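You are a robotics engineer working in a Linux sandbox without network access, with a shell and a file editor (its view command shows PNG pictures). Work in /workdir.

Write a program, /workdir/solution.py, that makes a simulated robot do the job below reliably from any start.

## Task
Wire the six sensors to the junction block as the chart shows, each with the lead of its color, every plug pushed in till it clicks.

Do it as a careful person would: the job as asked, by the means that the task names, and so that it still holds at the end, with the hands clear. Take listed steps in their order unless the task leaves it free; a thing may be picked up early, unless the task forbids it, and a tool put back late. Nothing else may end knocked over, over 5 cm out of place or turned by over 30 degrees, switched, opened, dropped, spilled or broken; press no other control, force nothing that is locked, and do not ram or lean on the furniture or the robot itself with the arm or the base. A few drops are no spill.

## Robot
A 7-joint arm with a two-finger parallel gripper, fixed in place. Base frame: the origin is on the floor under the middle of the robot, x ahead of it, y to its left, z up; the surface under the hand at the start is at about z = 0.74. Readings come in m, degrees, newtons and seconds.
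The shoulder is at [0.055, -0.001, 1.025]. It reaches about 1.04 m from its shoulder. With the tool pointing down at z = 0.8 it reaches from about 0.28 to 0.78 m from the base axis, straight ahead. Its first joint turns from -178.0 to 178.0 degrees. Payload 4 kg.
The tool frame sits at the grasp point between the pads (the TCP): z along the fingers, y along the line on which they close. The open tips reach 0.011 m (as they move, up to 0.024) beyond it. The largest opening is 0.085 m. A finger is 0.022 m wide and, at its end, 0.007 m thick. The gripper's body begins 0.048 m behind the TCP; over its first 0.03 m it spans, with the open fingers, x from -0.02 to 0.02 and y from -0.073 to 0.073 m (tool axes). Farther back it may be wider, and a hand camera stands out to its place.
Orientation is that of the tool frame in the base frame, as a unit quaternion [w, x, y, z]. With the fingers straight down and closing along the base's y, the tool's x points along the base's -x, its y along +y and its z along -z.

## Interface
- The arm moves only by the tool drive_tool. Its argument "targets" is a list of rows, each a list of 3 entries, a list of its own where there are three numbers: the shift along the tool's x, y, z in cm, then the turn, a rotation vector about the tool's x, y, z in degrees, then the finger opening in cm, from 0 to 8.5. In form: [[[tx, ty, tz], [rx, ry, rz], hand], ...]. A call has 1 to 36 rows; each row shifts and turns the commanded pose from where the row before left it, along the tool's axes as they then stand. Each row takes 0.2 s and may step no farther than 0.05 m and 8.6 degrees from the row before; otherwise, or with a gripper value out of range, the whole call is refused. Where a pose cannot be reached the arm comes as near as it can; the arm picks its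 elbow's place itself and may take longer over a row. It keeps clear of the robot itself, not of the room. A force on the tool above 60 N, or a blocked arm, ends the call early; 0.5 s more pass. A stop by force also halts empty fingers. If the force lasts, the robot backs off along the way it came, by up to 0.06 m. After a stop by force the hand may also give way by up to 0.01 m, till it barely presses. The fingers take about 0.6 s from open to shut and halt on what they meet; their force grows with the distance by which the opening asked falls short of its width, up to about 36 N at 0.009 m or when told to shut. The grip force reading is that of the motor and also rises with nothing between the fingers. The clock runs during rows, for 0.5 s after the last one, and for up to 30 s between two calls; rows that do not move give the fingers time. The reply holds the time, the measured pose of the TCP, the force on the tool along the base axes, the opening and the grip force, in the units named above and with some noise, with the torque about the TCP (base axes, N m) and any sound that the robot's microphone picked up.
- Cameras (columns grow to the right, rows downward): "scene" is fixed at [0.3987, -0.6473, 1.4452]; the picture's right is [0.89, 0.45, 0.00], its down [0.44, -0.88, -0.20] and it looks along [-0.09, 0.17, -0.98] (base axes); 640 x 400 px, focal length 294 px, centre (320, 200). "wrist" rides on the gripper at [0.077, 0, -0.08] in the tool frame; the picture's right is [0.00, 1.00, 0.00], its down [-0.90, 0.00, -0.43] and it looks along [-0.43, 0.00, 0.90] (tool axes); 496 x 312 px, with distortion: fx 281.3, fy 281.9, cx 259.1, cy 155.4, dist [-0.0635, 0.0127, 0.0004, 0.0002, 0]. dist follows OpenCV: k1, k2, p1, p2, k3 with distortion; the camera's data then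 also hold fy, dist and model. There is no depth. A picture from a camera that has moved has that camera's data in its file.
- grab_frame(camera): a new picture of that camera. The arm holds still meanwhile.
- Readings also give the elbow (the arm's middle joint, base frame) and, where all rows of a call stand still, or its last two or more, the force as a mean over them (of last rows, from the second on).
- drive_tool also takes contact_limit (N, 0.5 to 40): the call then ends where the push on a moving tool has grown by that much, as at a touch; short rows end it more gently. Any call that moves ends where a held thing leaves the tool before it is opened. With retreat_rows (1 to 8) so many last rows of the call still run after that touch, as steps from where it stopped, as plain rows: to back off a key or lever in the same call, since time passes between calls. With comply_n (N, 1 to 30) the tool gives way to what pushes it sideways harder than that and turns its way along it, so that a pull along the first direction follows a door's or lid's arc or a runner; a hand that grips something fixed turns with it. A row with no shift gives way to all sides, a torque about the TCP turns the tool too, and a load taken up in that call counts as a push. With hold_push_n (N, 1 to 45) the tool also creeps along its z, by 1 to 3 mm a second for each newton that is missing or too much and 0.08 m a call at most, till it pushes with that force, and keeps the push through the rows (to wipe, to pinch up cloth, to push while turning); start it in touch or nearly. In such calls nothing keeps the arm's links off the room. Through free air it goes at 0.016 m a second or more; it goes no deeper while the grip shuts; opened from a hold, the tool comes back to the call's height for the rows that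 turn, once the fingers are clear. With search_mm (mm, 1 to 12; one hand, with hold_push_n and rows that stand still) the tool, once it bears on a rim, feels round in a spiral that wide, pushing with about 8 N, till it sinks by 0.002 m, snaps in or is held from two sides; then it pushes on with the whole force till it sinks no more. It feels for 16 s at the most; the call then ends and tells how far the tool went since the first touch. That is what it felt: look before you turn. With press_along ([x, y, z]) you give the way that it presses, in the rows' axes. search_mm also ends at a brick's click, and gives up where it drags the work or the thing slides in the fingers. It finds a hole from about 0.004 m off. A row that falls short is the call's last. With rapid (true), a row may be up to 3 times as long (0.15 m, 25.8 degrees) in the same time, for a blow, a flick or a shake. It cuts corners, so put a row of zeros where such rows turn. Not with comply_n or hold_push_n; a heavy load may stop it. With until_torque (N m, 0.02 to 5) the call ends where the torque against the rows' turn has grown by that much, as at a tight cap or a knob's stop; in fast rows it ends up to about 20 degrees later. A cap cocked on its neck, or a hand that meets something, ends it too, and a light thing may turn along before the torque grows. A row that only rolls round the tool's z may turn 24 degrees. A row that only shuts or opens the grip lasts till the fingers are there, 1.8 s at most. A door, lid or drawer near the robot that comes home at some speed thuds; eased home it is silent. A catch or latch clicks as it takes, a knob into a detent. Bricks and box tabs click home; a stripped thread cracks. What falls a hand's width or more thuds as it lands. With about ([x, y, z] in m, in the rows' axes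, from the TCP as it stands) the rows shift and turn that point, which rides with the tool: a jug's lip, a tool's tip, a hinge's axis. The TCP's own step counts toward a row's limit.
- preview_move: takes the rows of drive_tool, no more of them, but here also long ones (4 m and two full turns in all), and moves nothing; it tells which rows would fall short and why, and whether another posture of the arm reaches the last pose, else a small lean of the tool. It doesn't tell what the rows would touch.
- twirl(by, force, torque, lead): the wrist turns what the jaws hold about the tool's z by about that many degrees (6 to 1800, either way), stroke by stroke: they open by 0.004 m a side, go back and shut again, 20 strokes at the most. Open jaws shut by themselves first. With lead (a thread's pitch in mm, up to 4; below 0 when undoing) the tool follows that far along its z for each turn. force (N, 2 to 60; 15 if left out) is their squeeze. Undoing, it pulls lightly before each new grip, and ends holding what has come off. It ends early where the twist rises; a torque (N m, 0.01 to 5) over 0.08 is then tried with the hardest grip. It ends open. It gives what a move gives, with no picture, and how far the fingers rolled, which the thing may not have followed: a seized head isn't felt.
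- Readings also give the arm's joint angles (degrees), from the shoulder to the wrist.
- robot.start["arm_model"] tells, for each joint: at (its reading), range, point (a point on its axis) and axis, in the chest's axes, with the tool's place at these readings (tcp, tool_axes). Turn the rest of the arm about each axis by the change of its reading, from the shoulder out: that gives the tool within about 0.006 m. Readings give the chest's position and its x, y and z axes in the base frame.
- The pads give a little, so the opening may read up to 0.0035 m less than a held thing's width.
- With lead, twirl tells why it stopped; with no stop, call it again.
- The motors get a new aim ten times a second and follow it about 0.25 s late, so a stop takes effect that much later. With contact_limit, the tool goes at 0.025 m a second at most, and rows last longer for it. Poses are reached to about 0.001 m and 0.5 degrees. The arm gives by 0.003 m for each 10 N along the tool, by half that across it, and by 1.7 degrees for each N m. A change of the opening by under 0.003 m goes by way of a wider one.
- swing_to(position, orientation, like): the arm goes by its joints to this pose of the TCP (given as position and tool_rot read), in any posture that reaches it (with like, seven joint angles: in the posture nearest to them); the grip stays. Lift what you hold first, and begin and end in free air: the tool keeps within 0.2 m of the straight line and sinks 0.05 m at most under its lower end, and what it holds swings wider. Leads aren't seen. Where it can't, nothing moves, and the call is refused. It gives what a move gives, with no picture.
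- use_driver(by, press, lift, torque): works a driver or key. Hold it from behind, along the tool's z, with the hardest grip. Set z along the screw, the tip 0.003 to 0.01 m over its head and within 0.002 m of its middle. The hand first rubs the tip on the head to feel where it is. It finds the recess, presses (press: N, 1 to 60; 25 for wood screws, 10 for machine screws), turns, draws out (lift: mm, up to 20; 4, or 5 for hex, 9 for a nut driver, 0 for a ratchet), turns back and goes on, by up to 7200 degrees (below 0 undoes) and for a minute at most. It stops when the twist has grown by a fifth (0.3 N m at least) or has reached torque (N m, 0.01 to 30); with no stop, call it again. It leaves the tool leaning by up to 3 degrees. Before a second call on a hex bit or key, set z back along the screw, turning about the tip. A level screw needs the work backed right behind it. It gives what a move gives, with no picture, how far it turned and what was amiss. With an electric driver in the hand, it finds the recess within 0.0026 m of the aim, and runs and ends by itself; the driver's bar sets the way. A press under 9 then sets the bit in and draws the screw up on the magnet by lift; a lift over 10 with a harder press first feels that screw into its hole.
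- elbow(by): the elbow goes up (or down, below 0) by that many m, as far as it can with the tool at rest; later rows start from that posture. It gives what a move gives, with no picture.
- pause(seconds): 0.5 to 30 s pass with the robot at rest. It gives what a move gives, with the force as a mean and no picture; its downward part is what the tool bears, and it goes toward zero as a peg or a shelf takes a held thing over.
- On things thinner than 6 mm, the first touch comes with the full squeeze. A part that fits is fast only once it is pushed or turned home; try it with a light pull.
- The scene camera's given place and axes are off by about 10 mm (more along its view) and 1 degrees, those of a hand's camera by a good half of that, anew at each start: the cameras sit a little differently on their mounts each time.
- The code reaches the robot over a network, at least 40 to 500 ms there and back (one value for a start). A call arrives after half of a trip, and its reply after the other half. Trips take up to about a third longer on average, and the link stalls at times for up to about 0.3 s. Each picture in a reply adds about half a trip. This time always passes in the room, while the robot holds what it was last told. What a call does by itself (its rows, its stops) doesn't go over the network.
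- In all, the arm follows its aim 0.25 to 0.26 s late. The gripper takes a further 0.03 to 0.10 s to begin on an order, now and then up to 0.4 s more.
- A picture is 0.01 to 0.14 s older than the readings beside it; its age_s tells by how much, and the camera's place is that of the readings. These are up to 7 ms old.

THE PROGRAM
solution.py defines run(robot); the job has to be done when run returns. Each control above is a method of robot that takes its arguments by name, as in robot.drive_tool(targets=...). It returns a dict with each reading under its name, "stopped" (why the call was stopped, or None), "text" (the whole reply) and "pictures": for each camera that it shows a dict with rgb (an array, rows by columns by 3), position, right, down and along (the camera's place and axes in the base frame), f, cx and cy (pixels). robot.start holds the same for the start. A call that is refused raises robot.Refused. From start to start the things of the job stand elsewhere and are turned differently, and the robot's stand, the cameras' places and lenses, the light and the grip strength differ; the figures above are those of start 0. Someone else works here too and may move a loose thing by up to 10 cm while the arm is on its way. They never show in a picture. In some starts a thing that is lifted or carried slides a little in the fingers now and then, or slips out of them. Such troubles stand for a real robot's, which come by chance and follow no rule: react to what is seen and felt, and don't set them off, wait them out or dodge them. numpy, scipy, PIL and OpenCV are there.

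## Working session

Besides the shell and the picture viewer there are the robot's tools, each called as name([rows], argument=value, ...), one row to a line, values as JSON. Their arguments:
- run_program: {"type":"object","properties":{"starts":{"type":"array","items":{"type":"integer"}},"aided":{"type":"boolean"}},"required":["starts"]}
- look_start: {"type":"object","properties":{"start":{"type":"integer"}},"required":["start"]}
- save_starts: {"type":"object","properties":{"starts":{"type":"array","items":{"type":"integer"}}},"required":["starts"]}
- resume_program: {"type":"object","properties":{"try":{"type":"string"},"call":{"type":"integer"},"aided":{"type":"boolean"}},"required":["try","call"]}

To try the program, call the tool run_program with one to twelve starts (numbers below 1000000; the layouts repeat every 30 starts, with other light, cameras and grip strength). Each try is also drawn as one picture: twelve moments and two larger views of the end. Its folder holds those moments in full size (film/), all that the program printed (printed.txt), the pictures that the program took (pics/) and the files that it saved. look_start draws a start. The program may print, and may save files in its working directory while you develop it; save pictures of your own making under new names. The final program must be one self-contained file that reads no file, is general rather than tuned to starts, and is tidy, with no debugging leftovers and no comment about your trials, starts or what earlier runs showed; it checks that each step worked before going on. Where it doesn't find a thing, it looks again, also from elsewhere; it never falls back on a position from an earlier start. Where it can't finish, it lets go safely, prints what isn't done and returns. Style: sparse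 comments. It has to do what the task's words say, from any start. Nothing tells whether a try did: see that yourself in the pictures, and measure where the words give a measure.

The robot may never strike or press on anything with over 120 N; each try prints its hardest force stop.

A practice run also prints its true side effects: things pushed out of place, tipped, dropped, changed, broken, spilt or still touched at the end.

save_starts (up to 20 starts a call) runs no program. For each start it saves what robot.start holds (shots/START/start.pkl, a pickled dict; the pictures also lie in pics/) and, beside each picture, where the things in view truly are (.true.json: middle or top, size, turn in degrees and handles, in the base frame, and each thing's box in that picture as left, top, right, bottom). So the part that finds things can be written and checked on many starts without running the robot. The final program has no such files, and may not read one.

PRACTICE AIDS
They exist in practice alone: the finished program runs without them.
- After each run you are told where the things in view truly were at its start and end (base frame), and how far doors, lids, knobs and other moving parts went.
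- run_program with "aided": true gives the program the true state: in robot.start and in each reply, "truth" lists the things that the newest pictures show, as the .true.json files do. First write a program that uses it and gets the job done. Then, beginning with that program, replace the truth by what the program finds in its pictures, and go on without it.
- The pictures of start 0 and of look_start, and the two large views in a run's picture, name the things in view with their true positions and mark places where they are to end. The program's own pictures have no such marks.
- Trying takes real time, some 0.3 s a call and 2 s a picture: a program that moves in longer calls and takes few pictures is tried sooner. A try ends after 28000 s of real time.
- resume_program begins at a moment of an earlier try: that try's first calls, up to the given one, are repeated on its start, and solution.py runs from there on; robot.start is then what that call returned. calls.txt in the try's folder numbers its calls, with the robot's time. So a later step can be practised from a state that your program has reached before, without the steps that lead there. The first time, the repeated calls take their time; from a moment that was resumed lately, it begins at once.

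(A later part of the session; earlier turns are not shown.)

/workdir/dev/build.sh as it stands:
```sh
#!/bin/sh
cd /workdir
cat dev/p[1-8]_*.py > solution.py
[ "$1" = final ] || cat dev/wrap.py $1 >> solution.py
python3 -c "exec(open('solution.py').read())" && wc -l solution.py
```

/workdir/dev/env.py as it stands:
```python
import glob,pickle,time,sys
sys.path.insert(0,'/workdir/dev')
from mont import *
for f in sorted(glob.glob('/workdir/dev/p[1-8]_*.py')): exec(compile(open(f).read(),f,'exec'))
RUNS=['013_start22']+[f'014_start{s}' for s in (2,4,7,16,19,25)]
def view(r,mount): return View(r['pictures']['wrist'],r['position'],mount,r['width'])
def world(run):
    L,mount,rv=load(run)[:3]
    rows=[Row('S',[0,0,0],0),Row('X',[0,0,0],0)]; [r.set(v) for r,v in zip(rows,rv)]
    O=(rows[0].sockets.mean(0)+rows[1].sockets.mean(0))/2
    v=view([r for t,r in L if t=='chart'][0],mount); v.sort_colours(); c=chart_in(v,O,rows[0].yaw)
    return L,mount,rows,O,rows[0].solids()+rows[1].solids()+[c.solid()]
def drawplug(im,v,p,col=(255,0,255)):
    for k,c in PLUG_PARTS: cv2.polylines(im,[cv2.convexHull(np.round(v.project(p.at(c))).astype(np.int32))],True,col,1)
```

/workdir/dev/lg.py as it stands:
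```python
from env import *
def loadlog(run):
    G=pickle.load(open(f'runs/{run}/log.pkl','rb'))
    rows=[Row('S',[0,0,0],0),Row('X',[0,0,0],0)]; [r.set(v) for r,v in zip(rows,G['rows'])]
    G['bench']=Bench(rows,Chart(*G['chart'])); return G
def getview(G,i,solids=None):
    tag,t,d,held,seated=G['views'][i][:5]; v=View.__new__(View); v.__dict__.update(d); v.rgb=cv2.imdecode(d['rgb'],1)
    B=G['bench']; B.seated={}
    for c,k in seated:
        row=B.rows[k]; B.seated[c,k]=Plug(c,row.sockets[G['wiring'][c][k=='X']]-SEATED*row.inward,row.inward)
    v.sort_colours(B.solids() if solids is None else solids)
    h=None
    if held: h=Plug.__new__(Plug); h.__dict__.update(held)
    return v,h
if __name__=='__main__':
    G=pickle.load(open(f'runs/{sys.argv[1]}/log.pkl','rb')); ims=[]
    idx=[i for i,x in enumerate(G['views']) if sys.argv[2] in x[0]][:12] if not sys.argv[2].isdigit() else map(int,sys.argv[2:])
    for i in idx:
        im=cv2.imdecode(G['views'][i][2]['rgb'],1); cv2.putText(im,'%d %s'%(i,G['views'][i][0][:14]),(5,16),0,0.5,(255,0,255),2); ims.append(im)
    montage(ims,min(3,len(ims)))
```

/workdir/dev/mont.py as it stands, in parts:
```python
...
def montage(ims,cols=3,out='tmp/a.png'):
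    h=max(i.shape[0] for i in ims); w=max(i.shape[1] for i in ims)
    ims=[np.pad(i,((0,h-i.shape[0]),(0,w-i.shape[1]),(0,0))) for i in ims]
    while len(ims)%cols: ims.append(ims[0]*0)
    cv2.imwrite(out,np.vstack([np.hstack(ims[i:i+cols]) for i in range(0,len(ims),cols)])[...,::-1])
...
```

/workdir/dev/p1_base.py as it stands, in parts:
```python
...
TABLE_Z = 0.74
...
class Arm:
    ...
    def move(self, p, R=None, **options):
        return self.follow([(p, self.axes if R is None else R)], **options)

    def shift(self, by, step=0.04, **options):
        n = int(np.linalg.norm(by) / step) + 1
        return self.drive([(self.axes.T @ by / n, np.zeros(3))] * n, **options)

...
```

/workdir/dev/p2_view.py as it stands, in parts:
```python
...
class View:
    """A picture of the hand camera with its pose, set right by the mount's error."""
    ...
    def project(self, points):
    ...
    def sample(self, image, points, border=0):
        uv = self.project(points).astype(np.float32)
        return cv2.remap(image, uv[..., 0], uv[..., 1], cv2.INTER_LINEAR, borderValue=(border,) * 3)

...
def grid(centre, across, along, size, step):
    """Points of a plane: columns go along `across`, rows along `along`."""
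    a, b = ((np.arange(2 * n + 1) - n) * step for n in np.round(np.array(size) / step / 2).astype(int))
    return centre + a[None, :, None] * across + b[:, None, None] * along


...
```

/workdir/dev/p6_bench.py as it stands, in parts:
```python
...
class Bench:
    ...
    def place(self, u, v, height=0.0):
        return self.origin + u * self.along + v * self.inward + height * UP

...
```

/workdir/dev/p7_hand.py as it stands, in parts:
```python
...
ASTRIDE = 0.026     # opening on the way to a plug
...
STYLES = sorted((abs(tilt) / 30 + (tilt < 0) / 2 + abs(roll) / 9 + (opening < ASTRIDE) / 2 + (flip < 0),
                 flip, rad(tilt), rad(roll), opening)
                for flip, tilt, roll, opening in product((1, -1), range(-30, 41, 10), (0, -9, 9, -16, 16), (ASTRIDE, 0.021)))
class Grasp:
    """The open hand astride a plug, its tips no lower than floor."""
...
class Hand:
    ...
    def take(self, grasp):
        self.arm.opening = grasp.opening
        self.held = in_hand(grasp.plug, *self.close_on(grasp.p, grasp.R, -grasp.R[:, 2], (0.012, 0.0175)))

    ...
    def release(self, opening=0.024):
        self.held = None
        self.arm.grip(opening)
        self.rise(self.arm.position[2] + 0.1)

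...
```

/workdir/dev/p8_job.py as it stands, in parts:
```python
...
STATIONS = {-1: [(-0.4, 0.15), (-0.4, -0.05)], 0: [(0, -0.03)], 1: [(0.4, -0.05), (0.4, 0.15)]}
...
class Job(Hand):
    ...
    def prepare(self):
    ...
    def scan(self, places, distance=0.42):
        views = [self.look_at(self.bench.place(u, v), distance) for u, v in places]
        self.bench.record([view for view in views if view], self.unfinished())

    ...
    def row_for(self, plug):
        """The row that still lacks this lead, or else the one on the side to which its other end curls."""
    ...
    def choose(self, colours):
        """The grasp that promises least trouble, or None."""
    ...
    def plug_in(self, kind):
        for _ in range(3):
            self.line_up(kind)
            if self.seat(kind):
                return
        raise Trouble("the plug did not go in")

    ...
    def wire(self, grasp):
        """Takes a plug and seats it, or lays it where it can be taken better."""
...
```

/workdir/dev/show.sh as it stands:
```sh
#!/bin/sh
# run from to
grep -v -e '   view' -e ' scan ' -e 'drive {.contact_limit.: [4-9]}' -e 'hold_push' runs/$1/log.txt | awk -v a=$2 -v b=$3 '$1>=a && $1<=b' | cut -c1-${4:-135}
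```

run_program(starts=[19,4,22], aided=true)

```text
start 19: the program ran to its end; ended at 37 s after 26 calls; force stops 0; side effects: cw yellow lead a is still touched; picture: runs/023_start19/film.png
truly, at the start (base frame, m): yellow lead middle [0.627, 0.127, 0.743]; yellow plug middle [0.726, 0.219, 0.747], turned -80.0 degrees; yellow plug middle [0.734, 0.175, 0.747], turned -80.0 degrees; green lead middle [0.164, 0.711, 0.743]; green plug middle [0.237, 0.821, 0.747], turned -39.0 degrees; green plug middle [0.272, 0.793, 0.747], turned -39.0 degrees; orange lead middle [0.717, -0.151, 0.743]; orange plug middle [0.783, -0.034, 0.747], turned -39.0 degrees; orange plug middle [0.818, -0.063, 0.747], turned -39.0 degrees; blue lead middle [0.284, 0.625, 0.743]; blue plug middle [0.326, 0.74, 0.747], turned -24.0 degrees; blue plug middle [0.367, 0.721, 0.747], turned -24.0 degrees; red lead middle [0.074, 0.517, 0.743]; red plug middle [0.135, 0.636, 0.747], turned -36.0 degrees; red plug middle [0.171, 0.61, 0.747], turned -36.0 degrees; white lead middle [0.759, 0.161, 0.743]
truly, at the end (base frame, m): yellow lead middle [0.627, 0.127, 0.743]; yellow plug middle [0.725, 0.219, 0.748], turned -80.0 degrees; yellow plug middle [0.734, 0.175, 0.747], turned -80.0 degrees; green lead middle [0.164, 0.711, 0.743]; green plug middle [0.237, 0.821, 0.747], turned -39.0 degrees; green plug middle [0.272, 0.793, 0.747], turned -39.0 degrees; orange lead middle [0.717, -0.151, 0.743]; orange plug middle [0.783, -0.034, 0.747], turned -39.0 degrees; blue lead middle [0.284, 0.625, 0.743]; blue plug middle [0.326, 0.74, 0.747], turned -24.0 degrees; blue plug middle [0.367, 0.721, 0.747], turned -24.0 degrees; red lead middle [0.074, 0.517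, 0.743]; red plug middle [0.135, 0.636, 0.747], turned -36.0 degrees; red plug middle [0.171, 0.61, 0.747], turned -36.0 degrees; white lead middle [0.759, 0.161, 0.743]; white plug middle [0.819, 0.281, 0.747], turned -65.0 degrees
Traceback (most recent call last):
  File "solution.py", line 1687, in run
    _run(robot)
    ~~~~^^^^^^^
  File "solution.py", line 1601, in run
    job.work()
    ~~~~~~~~^^
  File "solution.py", line 1730, in _work
    WATCH['job'] = self; _peek(self.arm)
                         ~~~~~^^^^^^^^^^
  File "solution.py", line 1717, in _peek
    LOG['lines'].append('%6.1f W %s' % (r['time_s'], s))
                                        ~^^^^^^^^^^
KeyError: 'time_s'

cpu 8 views 7   36.8  []

start 4: the program ran to its end; ended at 55 s after 33 calls; force stops 0; side effects: cw blue lead b is still touched; picture: runs/023_start4/film.png
truly, at the start (base frame, m): yellow lead middle [0.099, -0.56, 0.744]; yellow plug middle [0.221, -0.59, 0.747], turned -150.0 degrees; yellow plug middle [0.182, -0.612, 0.747], turned -150.0 degrees; green lead middle [0.743, -0.093, 0.745]; green plug middle [0.83, -0.194, 0.747], turned -151.0 degrees; green plug middle [0.79, -0.216, 0.747], turned -151.0 degrees; orange lead middle [0.094, -0.744, 0.743]; orange plug middle [0.192, -0.835, 0.747], turned -143.0 degrees; orange plug middle [0.156, -0.862, 0.747], turned -143.0 degrees; blue lead middle [0.609, -0.203, 0.743]; blue plug middle [0.664, -0.316, 0.747], turned -149.0 degrees; blue plug middle [0.625, -0.339, 0.747], turned -149.0 degrees; red lead middle [0.73, 0.011, 0.743]; red plug middle [0.78, -0.113, 0.747], turned -167.0 degrees; red plug middle [0.736, -0.123, 0.747], turned -167.0 degrees; white lead middle [0.206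, -0.637, 0.745]
truly, at the end (base frame, m): yellow lead middle [0.099, -0.56, 0.744]; yellow plug middle [0.221, -0.59, 0.747], turned -150.0 degrees; yellow plug middle [0.182, -0.612, 0.747], turned -150.0 degrees; green lead middle [0.743, -0.093, 0.745]; green plug middle [0.83, -0.194, 0.747], turned -151.0 degrees; green plug middle [0.79, -0.216, 0.747], turned -151.0 degrees; orange lead middle [0.094, -0.744, 0.743]; orange plug middle [0.192, -0.835, 0.747], turned -143.0 degrees; orange plug middle [0.156, -0.862, 0.747], turned -143.0 degrees; blue lead middle [0.609, -0.203, 0.743]; blue plug middle [0.664, -0.316, 0.747], turned -149.0 degrees; blue plug middle [0.626, -0.339, 0.748], turned -150.0 degrees; red lead middle [0.73, 0.011, 0.743]; red plug middle [0.78, -0.113, 0.747], turned -167.0 degrees; red plug middle [0.736, -0.123, 0.747], turned -167.0 degrees; white lead middle [0.206, -0.637, 0.745]
Traceback (most recent call last):
  File "solution.py", line 1687, in run
    _run(robot)
    ~~~~^^^^^^^
  File "solution.py", line 1601, in run
    job.work()
    ~~~~~~~~^^
  File "solution.py", line 1730, in _work
    WATCH['job'] = self; _peek(self.arm)
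                         ~~~~~^^^^^^^^^^
  File "solution.py", line 1717, in _peek
    LOG['lines'].append('%6.1f W %s' % (r['time_s'], s))
                                        ~^^^^^^^^^^
KeyError: 'time_s'

cpu 9 views 8   54.5  []

start 22: the program ran to its end; ended at 55 s after 30 calls; force stops 0; side effects: cw white lead a is still touched; picture: runs/023_start22/film.png
truly, at the start (base frame, m): yellow lead middle [0.19, -0.505, 0.776]; yellow plug middle [0.188, -0.615, 0.747], turned -171.0 degrees; yellow plug middle [0.144, -0.621, 0.748], turned -169.0 degrees; green lead middle [0.829, 0.012, 0.742]; green plug middle [0.885, -0.11, 0.747], turned -165.0 degrees; green plug middle [0.841, -0.122, 0.747], turned -165.0 degrees; orange lead middle [0.127, -0.727, 0.743]; orange plug middle [0.228, -0.813, 0.747], turned -169.0 degrees; orange plug middle [0.184, -0.822, 0.747], turned -169.0 degrees; blue lead middle [0.664, -0.143, 0.743]; blue plug middle [0.776, -0.217, 0.747], turned -133.0 degrees; blue plug middle [0.745, -0.25, 0.747], turned -133.0 degrees; red lead middle [0.621, -0.022, 0.743]; red plug middle [0.733, -0.096, 0.747], turned -133.0 degrees; red plug middle [0.703, -0.129, 0.747], turned -133.0 degrees; white lead middle [0.098, -0.649, 0.743]
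truly, at the end (base frame, m): yellow lead middle [0.19, -0.505, 0.776]; green lead middle [0.829, 0.012, 0.742]; green plug middle [0.885, -0.11, 0.747], turned -165.0 degrees; green plug middle [0.841, -0.122, 0.747], turned -165.0 degrees; orange lead middle [0.127, -0.727, 0.743]; orange plug middle [0.228, -0.813, 0.747], turned -169.0 degrees; orange plug middle [0.184, -0.822, 0.747], turned -169.0 degrees; blue lead middle [0.664, -0.143, 0.743]; blue plug middle [0.776, -0.217, 0.747], turned -133.0 degrees; blue plug middle [0.745, -0.25, 0.747], turned -133.0 degrees; red lead middle [0.621, -0.022, 0.743]; red plug middle [0.733, -0.096, 0.747], turned -133.0 degrees; red plug middle [0.703, -0.129, 0.747], turned -133.0 degrees; white lead middle [0.098, -0.649, 0.743]; white plug middle [0.226, -0.687, 0.748], turned -118.0 degrees; white plug middle [0.207, -0.727, 0.747], turned -116.0 degrees
Traceback (most recent call last):
  File "solution.py", line 1687, in run
    _run(robot)
    ~~~~^^^^^^^
  File "solution.py", line 1601, in run
    job.work()
    ~~~~~~~~^^
  File "solution.py", line 1730, in _work
    WATCH['job'] = self; _peek(self.arm)
                         ~~~~~^^^^^^^^^^
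  File "solution.py", line 1717, in _peek
    LOG['lines'].append('%6.1f W %s' % (r['time_s'], s))
                                        ~^^^^^^^^^^
KeyError: 'time_s'

cpu 9 views 7   54.3  []
```

```bash
cd /workdir; sed -i "s/(r\['time_s'\], s)/(arm.reply['time_s'], s)/" dev/x_watch.py; dev/build.sh "dev/x_fast.py dev/x_watch.py"
```

```text
1736 solution.py
```

run_program(starts=[4,22], aided=true)

```text
start 4: the program ran to its end; ended at 150 s after 97 calls; force stops 0; side effects: cw blue lead b is still touched; picture: runs/024_start4/film.png
truly, at the start (base frame, m): yellow lead middle [0.099, -0.56, 0.744]; yellow plug middle [0.221, -0.59, 0.747], turned -150.0 degrees; yellow plug middle [0.182, -0.612, 0.747], turned -150.0 degrees; green lead middle [0.743, -0.093, 0.745]; green plug middle [0.83, -0.194, 0.747], turned -151.0 degrees; green plug middle [0.79, -0.216, 0.747], turned -151.0 degrees; orange lead middle [0.094, -0.744, 0.743]; orange plug middle [0.192, -0.835, 0.747], turned -143.0 degrees; orange plug middle [0.156, -0.862, 0.747], turned -143.0 degrees; blue lead middle [0.609, -0.203, 0.743]; blue plug middle [0.664, -0.316, 0.747], turned -149.0 degrees; blue plug middle [0.625, -0.339, 0.747], turned -149.0 degrees; red lead middle [0.73, 0.011, 0.743]; red plug middle [0.78, -0.113, 0.747], turned -167.0 degrees; red plug middle [0.736, -0.123, 0.747], turned -167.0 degrees; white lead middle [0.206, -0.637, 0.745]
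truly, at the end (base frame, m): yellow lead middle [0.099, -0.56, 0.744]; yellow plug middle [0.221, -0.59, 0.747], turned -150.0 degrees; yellow plug middle [0.182, -0.612, 0.747], turned -150.0 degrees; green lead middle [0.75, -0.094, 0.745]; green plug middle [0.83, -0.194, 0.747], turned -152.0 degrees; green plug middle [0.789, -0.225, 0.747], turned -157.0 degrees; orange lead middle [0.094, -0.744, 0.743]; orange plug middle [0.192, -0.835, 0.747], turned -143.0 degrees; orange plug middle [0.156, -0.862, 0.747], turned -143.0 degrees; blue lead middle [0.478, -0.034, 0.8]; blue plug middle [0.662, -0.064, 0.748], turned -23.0 degrees; blue plug middle [0.431, -0.134, 0.923], turned -152.0 degrees; red lead middle [0.73, 0.01, 0.743]; red plug middle [0.78, -0.113, 0.747], turned -167.0 degrees; red plug middle [0.742, -0.123, 0.747], turned -164.0 degrees; white lead middle [0.206, -0.637, 0.745]
Not wired: the yellow, green, orange, blue, red, white lead
cpu 10 views 8  149.8  []

start 22: the program ran to its end; ended at 164 s after 91 calls; force stops 0; side effects: cw white lead a is still touched; picture: runs/024_start22/film.png
truly, at the start (base frame, m): yellow lead middle [0.19, -0.505, 0.776]; yellow plug middle [0.188, -0.615, 0.747], turned -171.0 degrees; yellow plug middle [0.144, -0.621, 0.748], turned -169.0 degrees; green lead middle [0.829, 0.012, 0.742]; green plug middle [0.885, -0.11, 0.747], turned -165.0 degrees; green plug middle [0.841, -0.122, 0.747], turned -165.0 degrees; orange lead middle [0.127, -0.727, 0.743]; orange plug middle [0.228, -0.813, 0.747], turned -169.0 degrees; orange plug middle [0.184, -0.822, 0.747], turned -169.0 degrees; blue lead middle [0.664, -0.143, 0.743]; blue plug middle [0.776, -0.217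, 0.747], turned -133.0 degrees; blue plug middle [0.745, -0.25, 0.747], turned -133.0 degrees; red lead middle [0.621, -0.022, 0.743]; red plug middle [0.733, -0.096, 0.747], turned -133.0 degrees; red plug middle [0.703, -0.129, 0.747], turned -133.0 degrees; white lead middle [0.098, -0.649, 0.743]
truly, at the end (base frame, m): yellow lead middle [0.18, -0.527, 0.776]; green lead middle [0.829, 0.012, 0.742]; green plug middle [0.885, -0.11, 0.747], turned -165.0 degrees; green plug middle [0.841, -0.122, 0.747], turned -165.0 degrees; orange lead middle [0.127, -0.727, 0.743]; blue lead middle [0.664, -0.143, 0.743]; blue plug middle [0.776, -0.217, 0.747], turned -133.0 degrees; blue plug middle [0.745, -0.25, 0.747], turned -133.0 degrees; red lead middle [0.621, -0.022, 0.743]; red plug middle [0.733, -0.096, 0.747], turned -133.0 degrees; red plug middle [0.703, -0.129, 0.747], turned -133.0 degrees; white lead middle [-0.005, -0.51, 0.798]; white plug middle [0.107, -0.459, 0.919], turned -118.0 degrees; white plug middle [-0.041, -0.707, 0.748], turned 94.0 degrees
Not wired: the yellow, green, orange, blue, red, white lead
cpu 9 views 7  163.2  []
```

```bash
cd /workdir; for s in 4 22; do grep ' W ' runs/024_start$s/log.txt | cut -c1-150 | sed 's/ W  / /' | awk 'NF>1' | head -48; echo; done
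```

```text
  54.2 y(260 98)(304 86) g(-449 249)(-405 236) o(454 251)(499 244) b(-245 218)(-202 206) r(-471 156)(-433 132)
  57.1 b(-245 218)(-201 207 z59)
  60.0 b(-202 234)(-201 207 z107)
  62.8 b(-181 261)(-202 207 z159)
  65.6 b(-169 269)(-204 207 z211)
  68.4 b(-173 271 z12)(-204 211 z262)
  71.2 b(-173 271 z13)(-204 212 z312)
  74.1 b(-215 230 z18)(-206 212 z365)
  76.9 b(-212 236 z25)(-205 213 z417)
  79.8 b(-219 173 z29)(-207 214 z469)
  82.6 b(-206 157 z65)(-208 214 z520)
  85.4 b(-312 79 z71)(-278 154 z520)
  88.2 b(-401 3 z71)(-349 68 z520)
  90.6 b(-465 -67 z67)(-391 -5 z518)
  95.3 b(-432 -35 z22)(-366 -15 z411)
  98.1 b(-436 1 z12)(-341 -25 z302)
  99.1 b(-436 22 z12)(-338 -27 z290) r(-471 156)(-436 134)
 102.1 g(-449 249)(-398 242) b(-423 43 z13)(-243 -56 z213)
 103.7 b(-422 38)(-210 -75 z183)
 107.7 W 
 111.5 W 
 115.3 W 
 119.2 W 
 123.0 W 
 126.8 W 
 130.7 W 
 134.5 W 
 138.3 W 
 142.1 W 
 145.9 W 
 149.8 W 

  50.0 y(301 93)(337 66) g(-548 228)(-508 206) o(413 261)(450 236) b(-395 227)(-350 228) r(-450 111)(-406 113)
  53.4 y(301 93)(337 61 z28)
  56.7 y(301 93)(337 40 z36)
  60.0 y(301 93)(354 44)
  63.4 y(301 93)(356 71)
  66.7 y(301 93)(359 89)
  70.0 y(301 93)(352 114)
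  73.4 y(301 93)(344 120)
  76.8 y(301 93)(342 114)
  80.1 W 
  83.4 W 
  87.1 W 
  90.7 W 
  94.1 W 
  99.8 W 
 103.0 W 
 104.5 W 
 108.4 W 
 110.6 W 
 115.5 W 
 119.8 W 
 124.0 W 
 128.4 W 
 132.7 W 
 137.0 W 
 141.4 W 
 145.7 W 
 150.0 W 
 154.3 W 
 158.7 W 
 163.2 W 
```

```bash
cd /workdir; cat > dev/top.py <<'E'
# top-down rectified views: run u0 v0 size idx...
from lg import *
def top(G,i,u0,v0,size,px=300):
    B=G['bench']; v=View.__new__(View); d=G['views'][i][2]; v.__dict__.update(d); v.rgb=cv2.imdecode(d['rgb'],1)
    pts=grid(B.place(u0,v0,0.005),B.along,-B.inward,(size,size),size/px); im=v.sample(v.rgb,pts)
    for u in np.arange(-0.7,0.71,0.1):
        for w in np.arange(-0.3,0.51,0.1): cv2.circle(im,(int(px/2+(u-u0)*px/size),int(px/2-(w-v0)*px/size)),1 if abs(w)>0.01 else 2,(255,0,255),-1)
    cv2.putText(im,'%d %ds %s'%(i,G['views'][i][1],G['views'][i][0][:6]),(5,16),0,0.5,(255,255,0),1); return im
if __name__=='__main__':
    ims=[]
    for spec in sys.argv[1:]:
        run,u0,v0,size,t0,t1=spec.split(','); G=loadlog(run); u0,v0,size,t0,t1=map(float,(u0,v0,size,t0,t1)); P=G['bench'].place(u0,v0); last=-99
        for i,x in enumerate(G['views']):
            v=View.__new__(View); v.__dict__.update(x[2]); uv=v.project(P)
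            if t0<=x[1]<=t1 and 20<uv[0]<476 and 0<uv[1]<290 and (P-v.position)@v.axes[:,2]>0.05 and 'chart' not in x[0] and x[1]-last>float(__import__('os').environ.get('GAP',0)): ims.append(top(G,i,u0,v0,size)); last=x[1]
    montage(ims[:15],5)
E
python3 dev/top.py 022_start19,0.42,0.1,0.5,85,280 022_start4,-0.4,0.13,0.5,100,325
```

```text
(no output)
```

View /workdir/tmp/a.png

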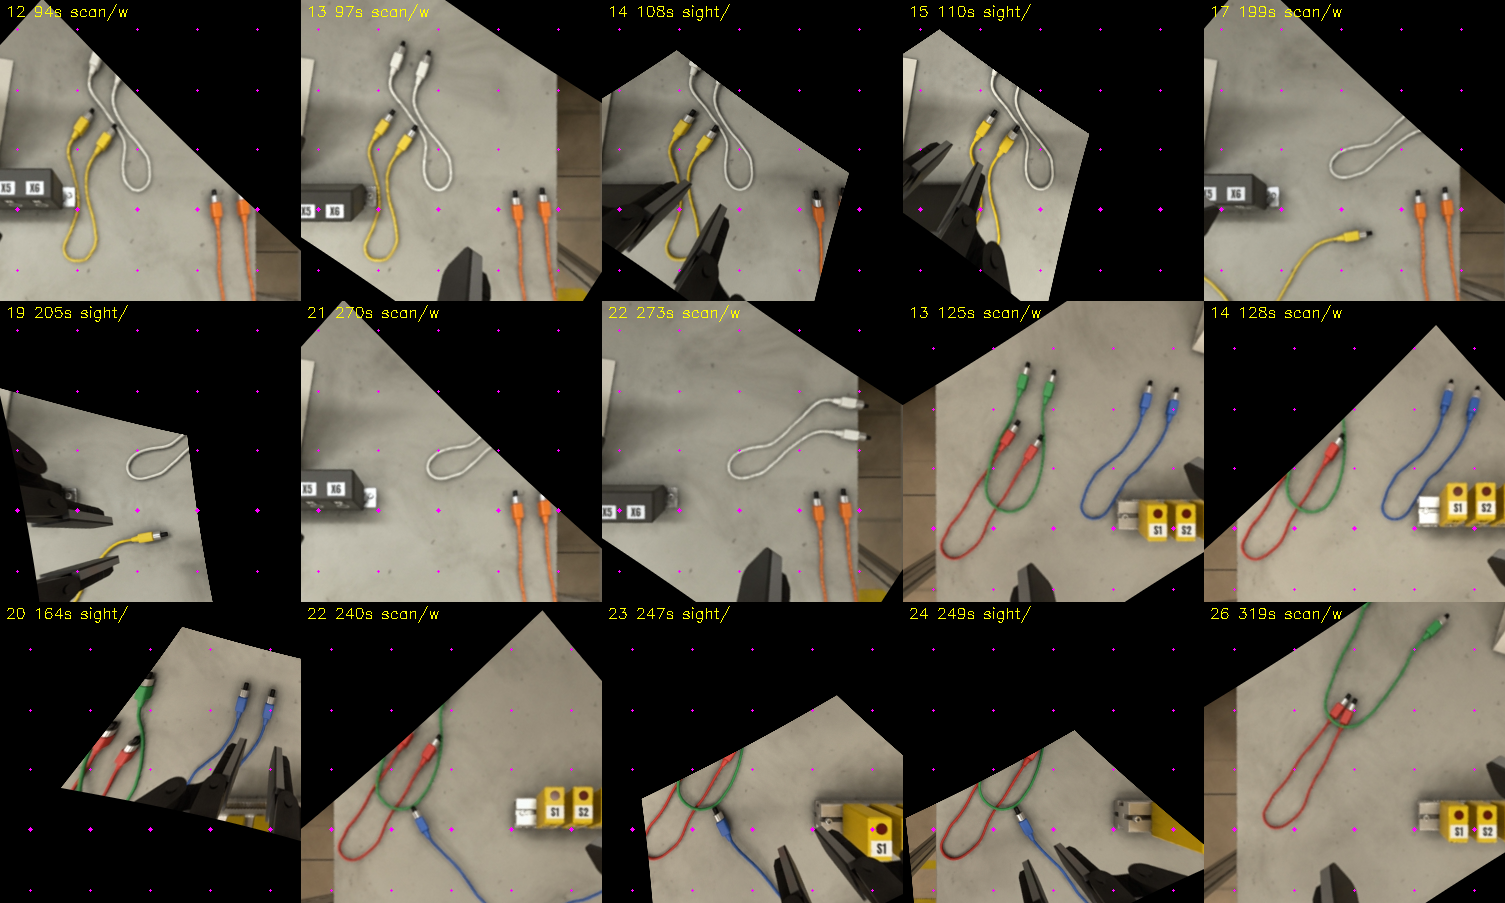

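```bash
cd /workdir; dev/show.sh 022_start16 545 700 | grep -v -e ' sight' -e WIRE -e refit;  dev/show.sh 022_start16 960 1125 | grep -v -e ' sight' -e WIRE; echo; dev/show.sh 022_start22 300 665 | grep -v -e ' sight' -e WIRE;  dev/show.sh 022_start22 1080 1230 | grep -v -e ' sight' -e WIRE; GAP=40 python3 dev/top.py 022_start16,0.25,0.05,0.5,900,1130 022_start22,-0.25,0.05,0.5,1040,1290 022_start22,0.2,0.08,0.5,100,470
```

```text
 558.1  take green[-0.303, 0.031, 0.007] y-4 p0 b0.88 n0.89 flip1 tilt0 roll-16 op0.026 cost2.6 direct
 565.6 !! TROUBLE in close_on something is in the fingers' way | None | w 0.0264 [-0.335, 0.033, 0.121] 
 584.1 SEARCH green
 631.1 DRAG green
 983.7  take white[0.35, 0.254, 0.007] y-32 p0 b0.93 n0.88 flip1 tilt10 roll0 op0.026 cost0.3 direct
 989.2  took 0.0153 c[-0.2, -0.0, 19.4] pitch9.9 yaw-0.0 off [-0.3 -0.1 -0.5]
 989.2  land [0.42, 0.0, 0.0]
1036.1  refit c[-1.3, 0.1, 18.8] pitch8.9 yaw-0.2 0.015
1047.0  pushed True ['snap'] off [-0.3 -0.7  2.1]
1055.7 SEARCH white
1123.3 DRAG white

 317.4  take yellow[0.107, 0.113, 0.007] y74 p0 b0.96 n0.82 flip1 tilt0 roll0 op0.026 cost0.0 direct
 328.8  took 0.0154 c[0.8, -0.0, 18.0] pitch-0.0 yaw-0.0 off [-0.6 -0.3 -0.6]
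 328.8  land [0.43, -0.02, 0.0]
 382.0  refit c[-0.8, -0.2, 17.4] pitch-0.7 yaw0.2 0.0149
 395.0  pushed True ['snap'] off [ 0.1 -1.  -1.9]
 405.7 SEARCH yellow
 464.9 DRAG yellow
 503.4      drive {'contact_limit': 10} stop= heard=thud F=[0.8, -0.4, 1.6] w=0.0037 j= 
 554.0  take yellow[0.091, 0.162, 0.007] y10 p0 b1.00 n0.60 flip1 tilt0 roll0 op0.026 cost0.0 direct
 562.8  took 0.0153 c[-0.8, 0.0, 19.3] pitch0.0 yaw-0.0 off [ 0.9 -0.   0.6]
 600.1  refit c[-2.9, 0.1, 19.2] pitch1.2 yaw-0.2 0.0148
 623.4  pushed False [] off [ 0.6  1.7 -1.7]
 627.2      drive {'contact_limit': 29} stop= heard=snap F=[-3.6, 3.7, -3.1] w=0.0148 j= 
 630.5 RESEAT ('yellow', 'S')
 630.5  take yellow[-0.25, -0.027, 0.041] y0 p0 b0.00 n0.00 flip1 tilt0 roll0 op0.026 cost0.0 INDIRECT
 641.7  took 0.0153 c[-0.1, -0.0, 17.8] pitch0.1 yaw0.0 off [ 0.1 -0.4 -0.2]
 658.4  pushed False [] off [-0.1  5.4 -0.9]
1126.8  refit c[-2.3, 0.0, 24.6] pitch21.0 yaw0.5 0.0154
1139.8  pushed True ['snap'] off [-0.1  2.3  1.3]
1168.4 SEARCH orange
1226.0 DRAG orange
```

View /workdir/tmp/a.png

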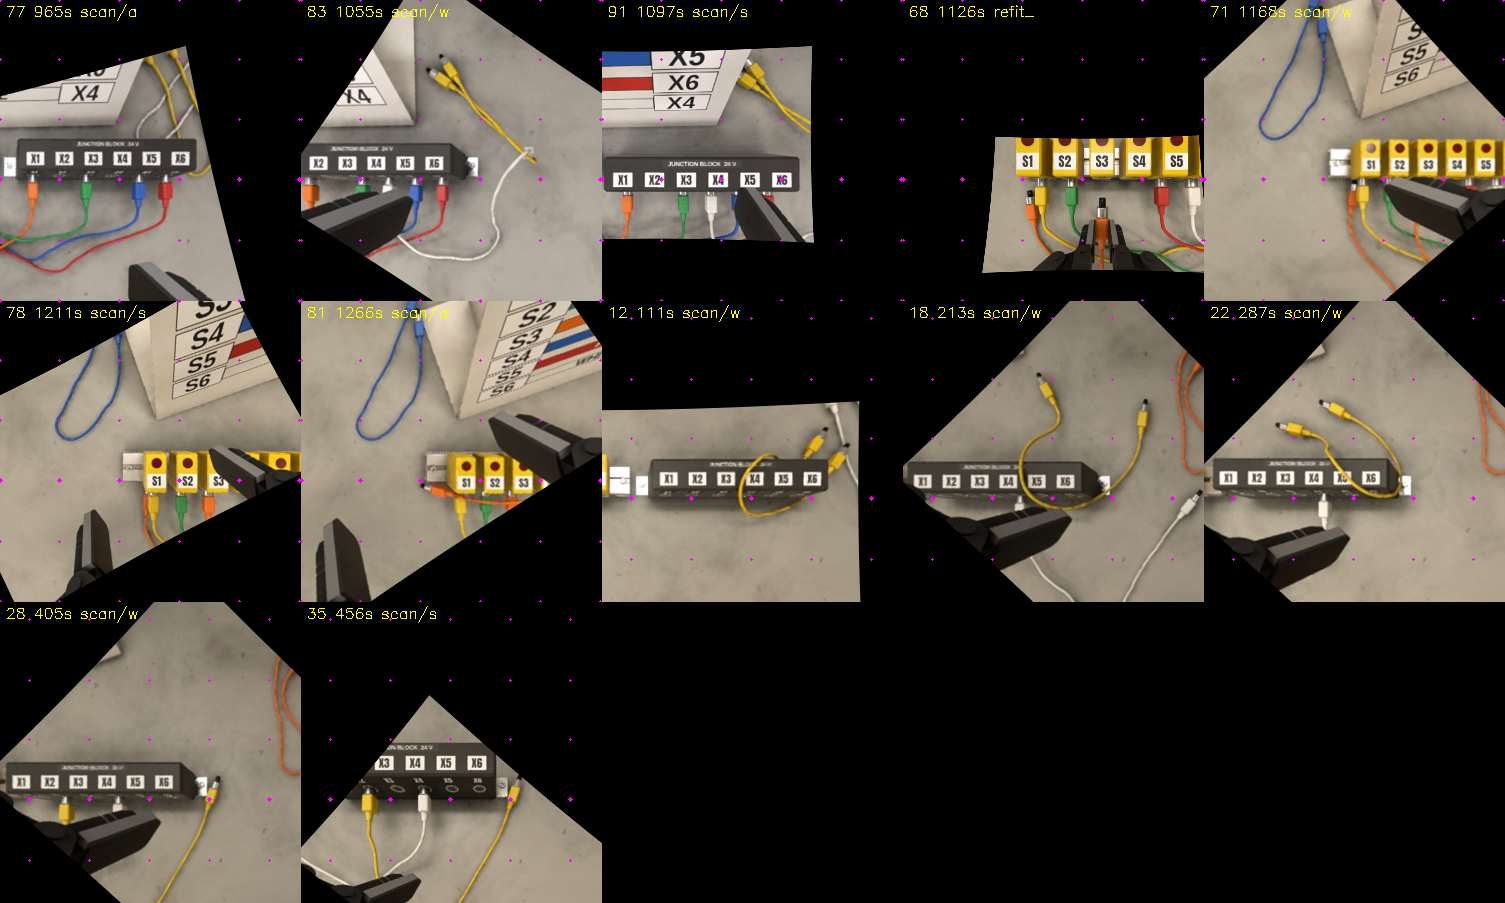

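```bash
cd /workdir; cat > dev/x_unplug.py <<'E'
def _work(self):
    self.prepare(); self.scan(STATIONS[1]); arm = self.arm
    g = self.choose(['white']); kind = self.row_for(g.plug); self.wire(g)
    for n in range(2):
        plug = self.bench.seated.pop(('white', kind)); inward = plug.axis
        self.arm.opening = ASTRIDE
        self.take(Grasp(plug, STYLES[0], TABLE_Z)); p0 = arm.position; out = []
        for k in range(14):
            arm.sounds.clear()
            ok = arm.shift(-0.001 * inward, step=0.002, rest=2)
            out.append('%.1fmm %.0fN%s' % (1000 * (p0 - arm.position) @ inward, arm.force @ inward, ''.join(arm.sounds)))
            if arm.force @ inward > 32 or not ok: break
        print(out, arm.width)
        if arm.force @ inward > 20:
            arm.move(p0); self.release(); return
        arm.shift(-0.02 * inward, step=0.003, contact_limit=15)
        self.plug_in(kind)
Job.work = _work
E
dev/build.sh "dev/x_fast.py dev/x_unplug.py"
```

```text
1723 solution.py
```

run_program(starts=[2])

```text
start 2: the program ran to its end; ended at 210 s after 109 calls; force stops 0; side effects: none; picture: runs/025_start2/film.png
truly, at the start (base frame, m): yellow lead middle [0.484, -0.331, 0.785]; yellow plug middle [0.582, -0.364, 0.747], turned -104.0 degrees; yellow plug middle [0.571, -0.408, 0.748], turned -104.0 degrees; green lead middle [0.414, 0.453, 0.743]; green plug middle [0.548, 0.457, 0.747], turned -98.0 degrees; green plug middle [0.542, 0.412, 0.747], turned -98.0 degrees; orange lead middle [0.384, -0.585, 0.743]; orange plug middle [0.515, -0.612, 0.747], turned -111.0 degrees; orange plug middle [0.499, -0.654, 0.747], turned -111.0 degrees; blue lead middle [0.59, 0.225, 0.743]; blue plug middle [0.724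, 0.211, 0.747], turned -106.0 degrees; blue plug middle [0.712, 0.167, 0.747], turned -106.0 degrees; red lead middle [0.616, 0.361, 0.743]; red plug middle [0.75, 0.333, 0.747], turned -124.0 degrees; red plug middle [0.725, 0.296, 0.747], turned -124.0 degrees; white lead middle [0.457, -0.5, 0.743]
truly, at the end (base frame, m): yellow lead middle [0.504, -0.379, 0.773]; yellow plug middle [0.611, -0.426, 0.748], turned -107.0 degrees; yellow plug middle [0.577, -0.48, 0.748], turned -118.0 degrees; green lead middle [0.414, 0.453, 0.743]; green plug middle [0.548, 0.457, 0.747], turned -98.0 degrees; green plug middle [0.542, 0.412, 0.747], turned -98.0 degrees; orange lead middle [0.384, -0.585, 0.743]; orange plug middle [0.515, -0.612, 0.747], turned -111.0 degrees; orange plug middle [0.499, -0.654, 0.747], turned -111.0 degrees; blue lead middle [0.59, 0.225, 0.743]; blue plug middle [0.724, 0.211, 0.747], turned -106.0 degrees; blue plug middle [0.712, 0.167, 0.747], turned -106.0 degrees; red lead middle [0.616, 0.361, 0.743]; red plug middle [0.75, 0.333, 0.747], turned -124.0 degrees; red plug middle [0.725, 0.296, 0.747], turned -124.0 degrees; white lead middle [0.369, -0.396, 0.751]
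['0.1mm 3N', '0.1mm 4N', '0.1mm 5N', '0.2mm 6N', '0.2mm 8N', '0.3mm 10N', '1.3mm 10N', '1.7mm 10N', '2.8mm 10N', '10.4mm 2Npop', '11.6mm -0N', '12.8mm -0N', '13.6mm 0N', '14.8mm -0N'] 0.0146
['0.0mm -0N', '0.1mm 3N', '0.1mm 4N', '0.1mm 6N', '0.2mm 9N', '0.4mm 10N', '0.8mm 10N', '2.1mm 10N', '3.3mm 10N', '10.9mm 3Npop', '11.7mm 0N', '12.3mm -0N', '12.9mm -0N', '13.0mm -0N'] 0.0149
Not wired: the yellow, green, orange, blue, red, white lead
cpu 5 views 8  203.9  []
```

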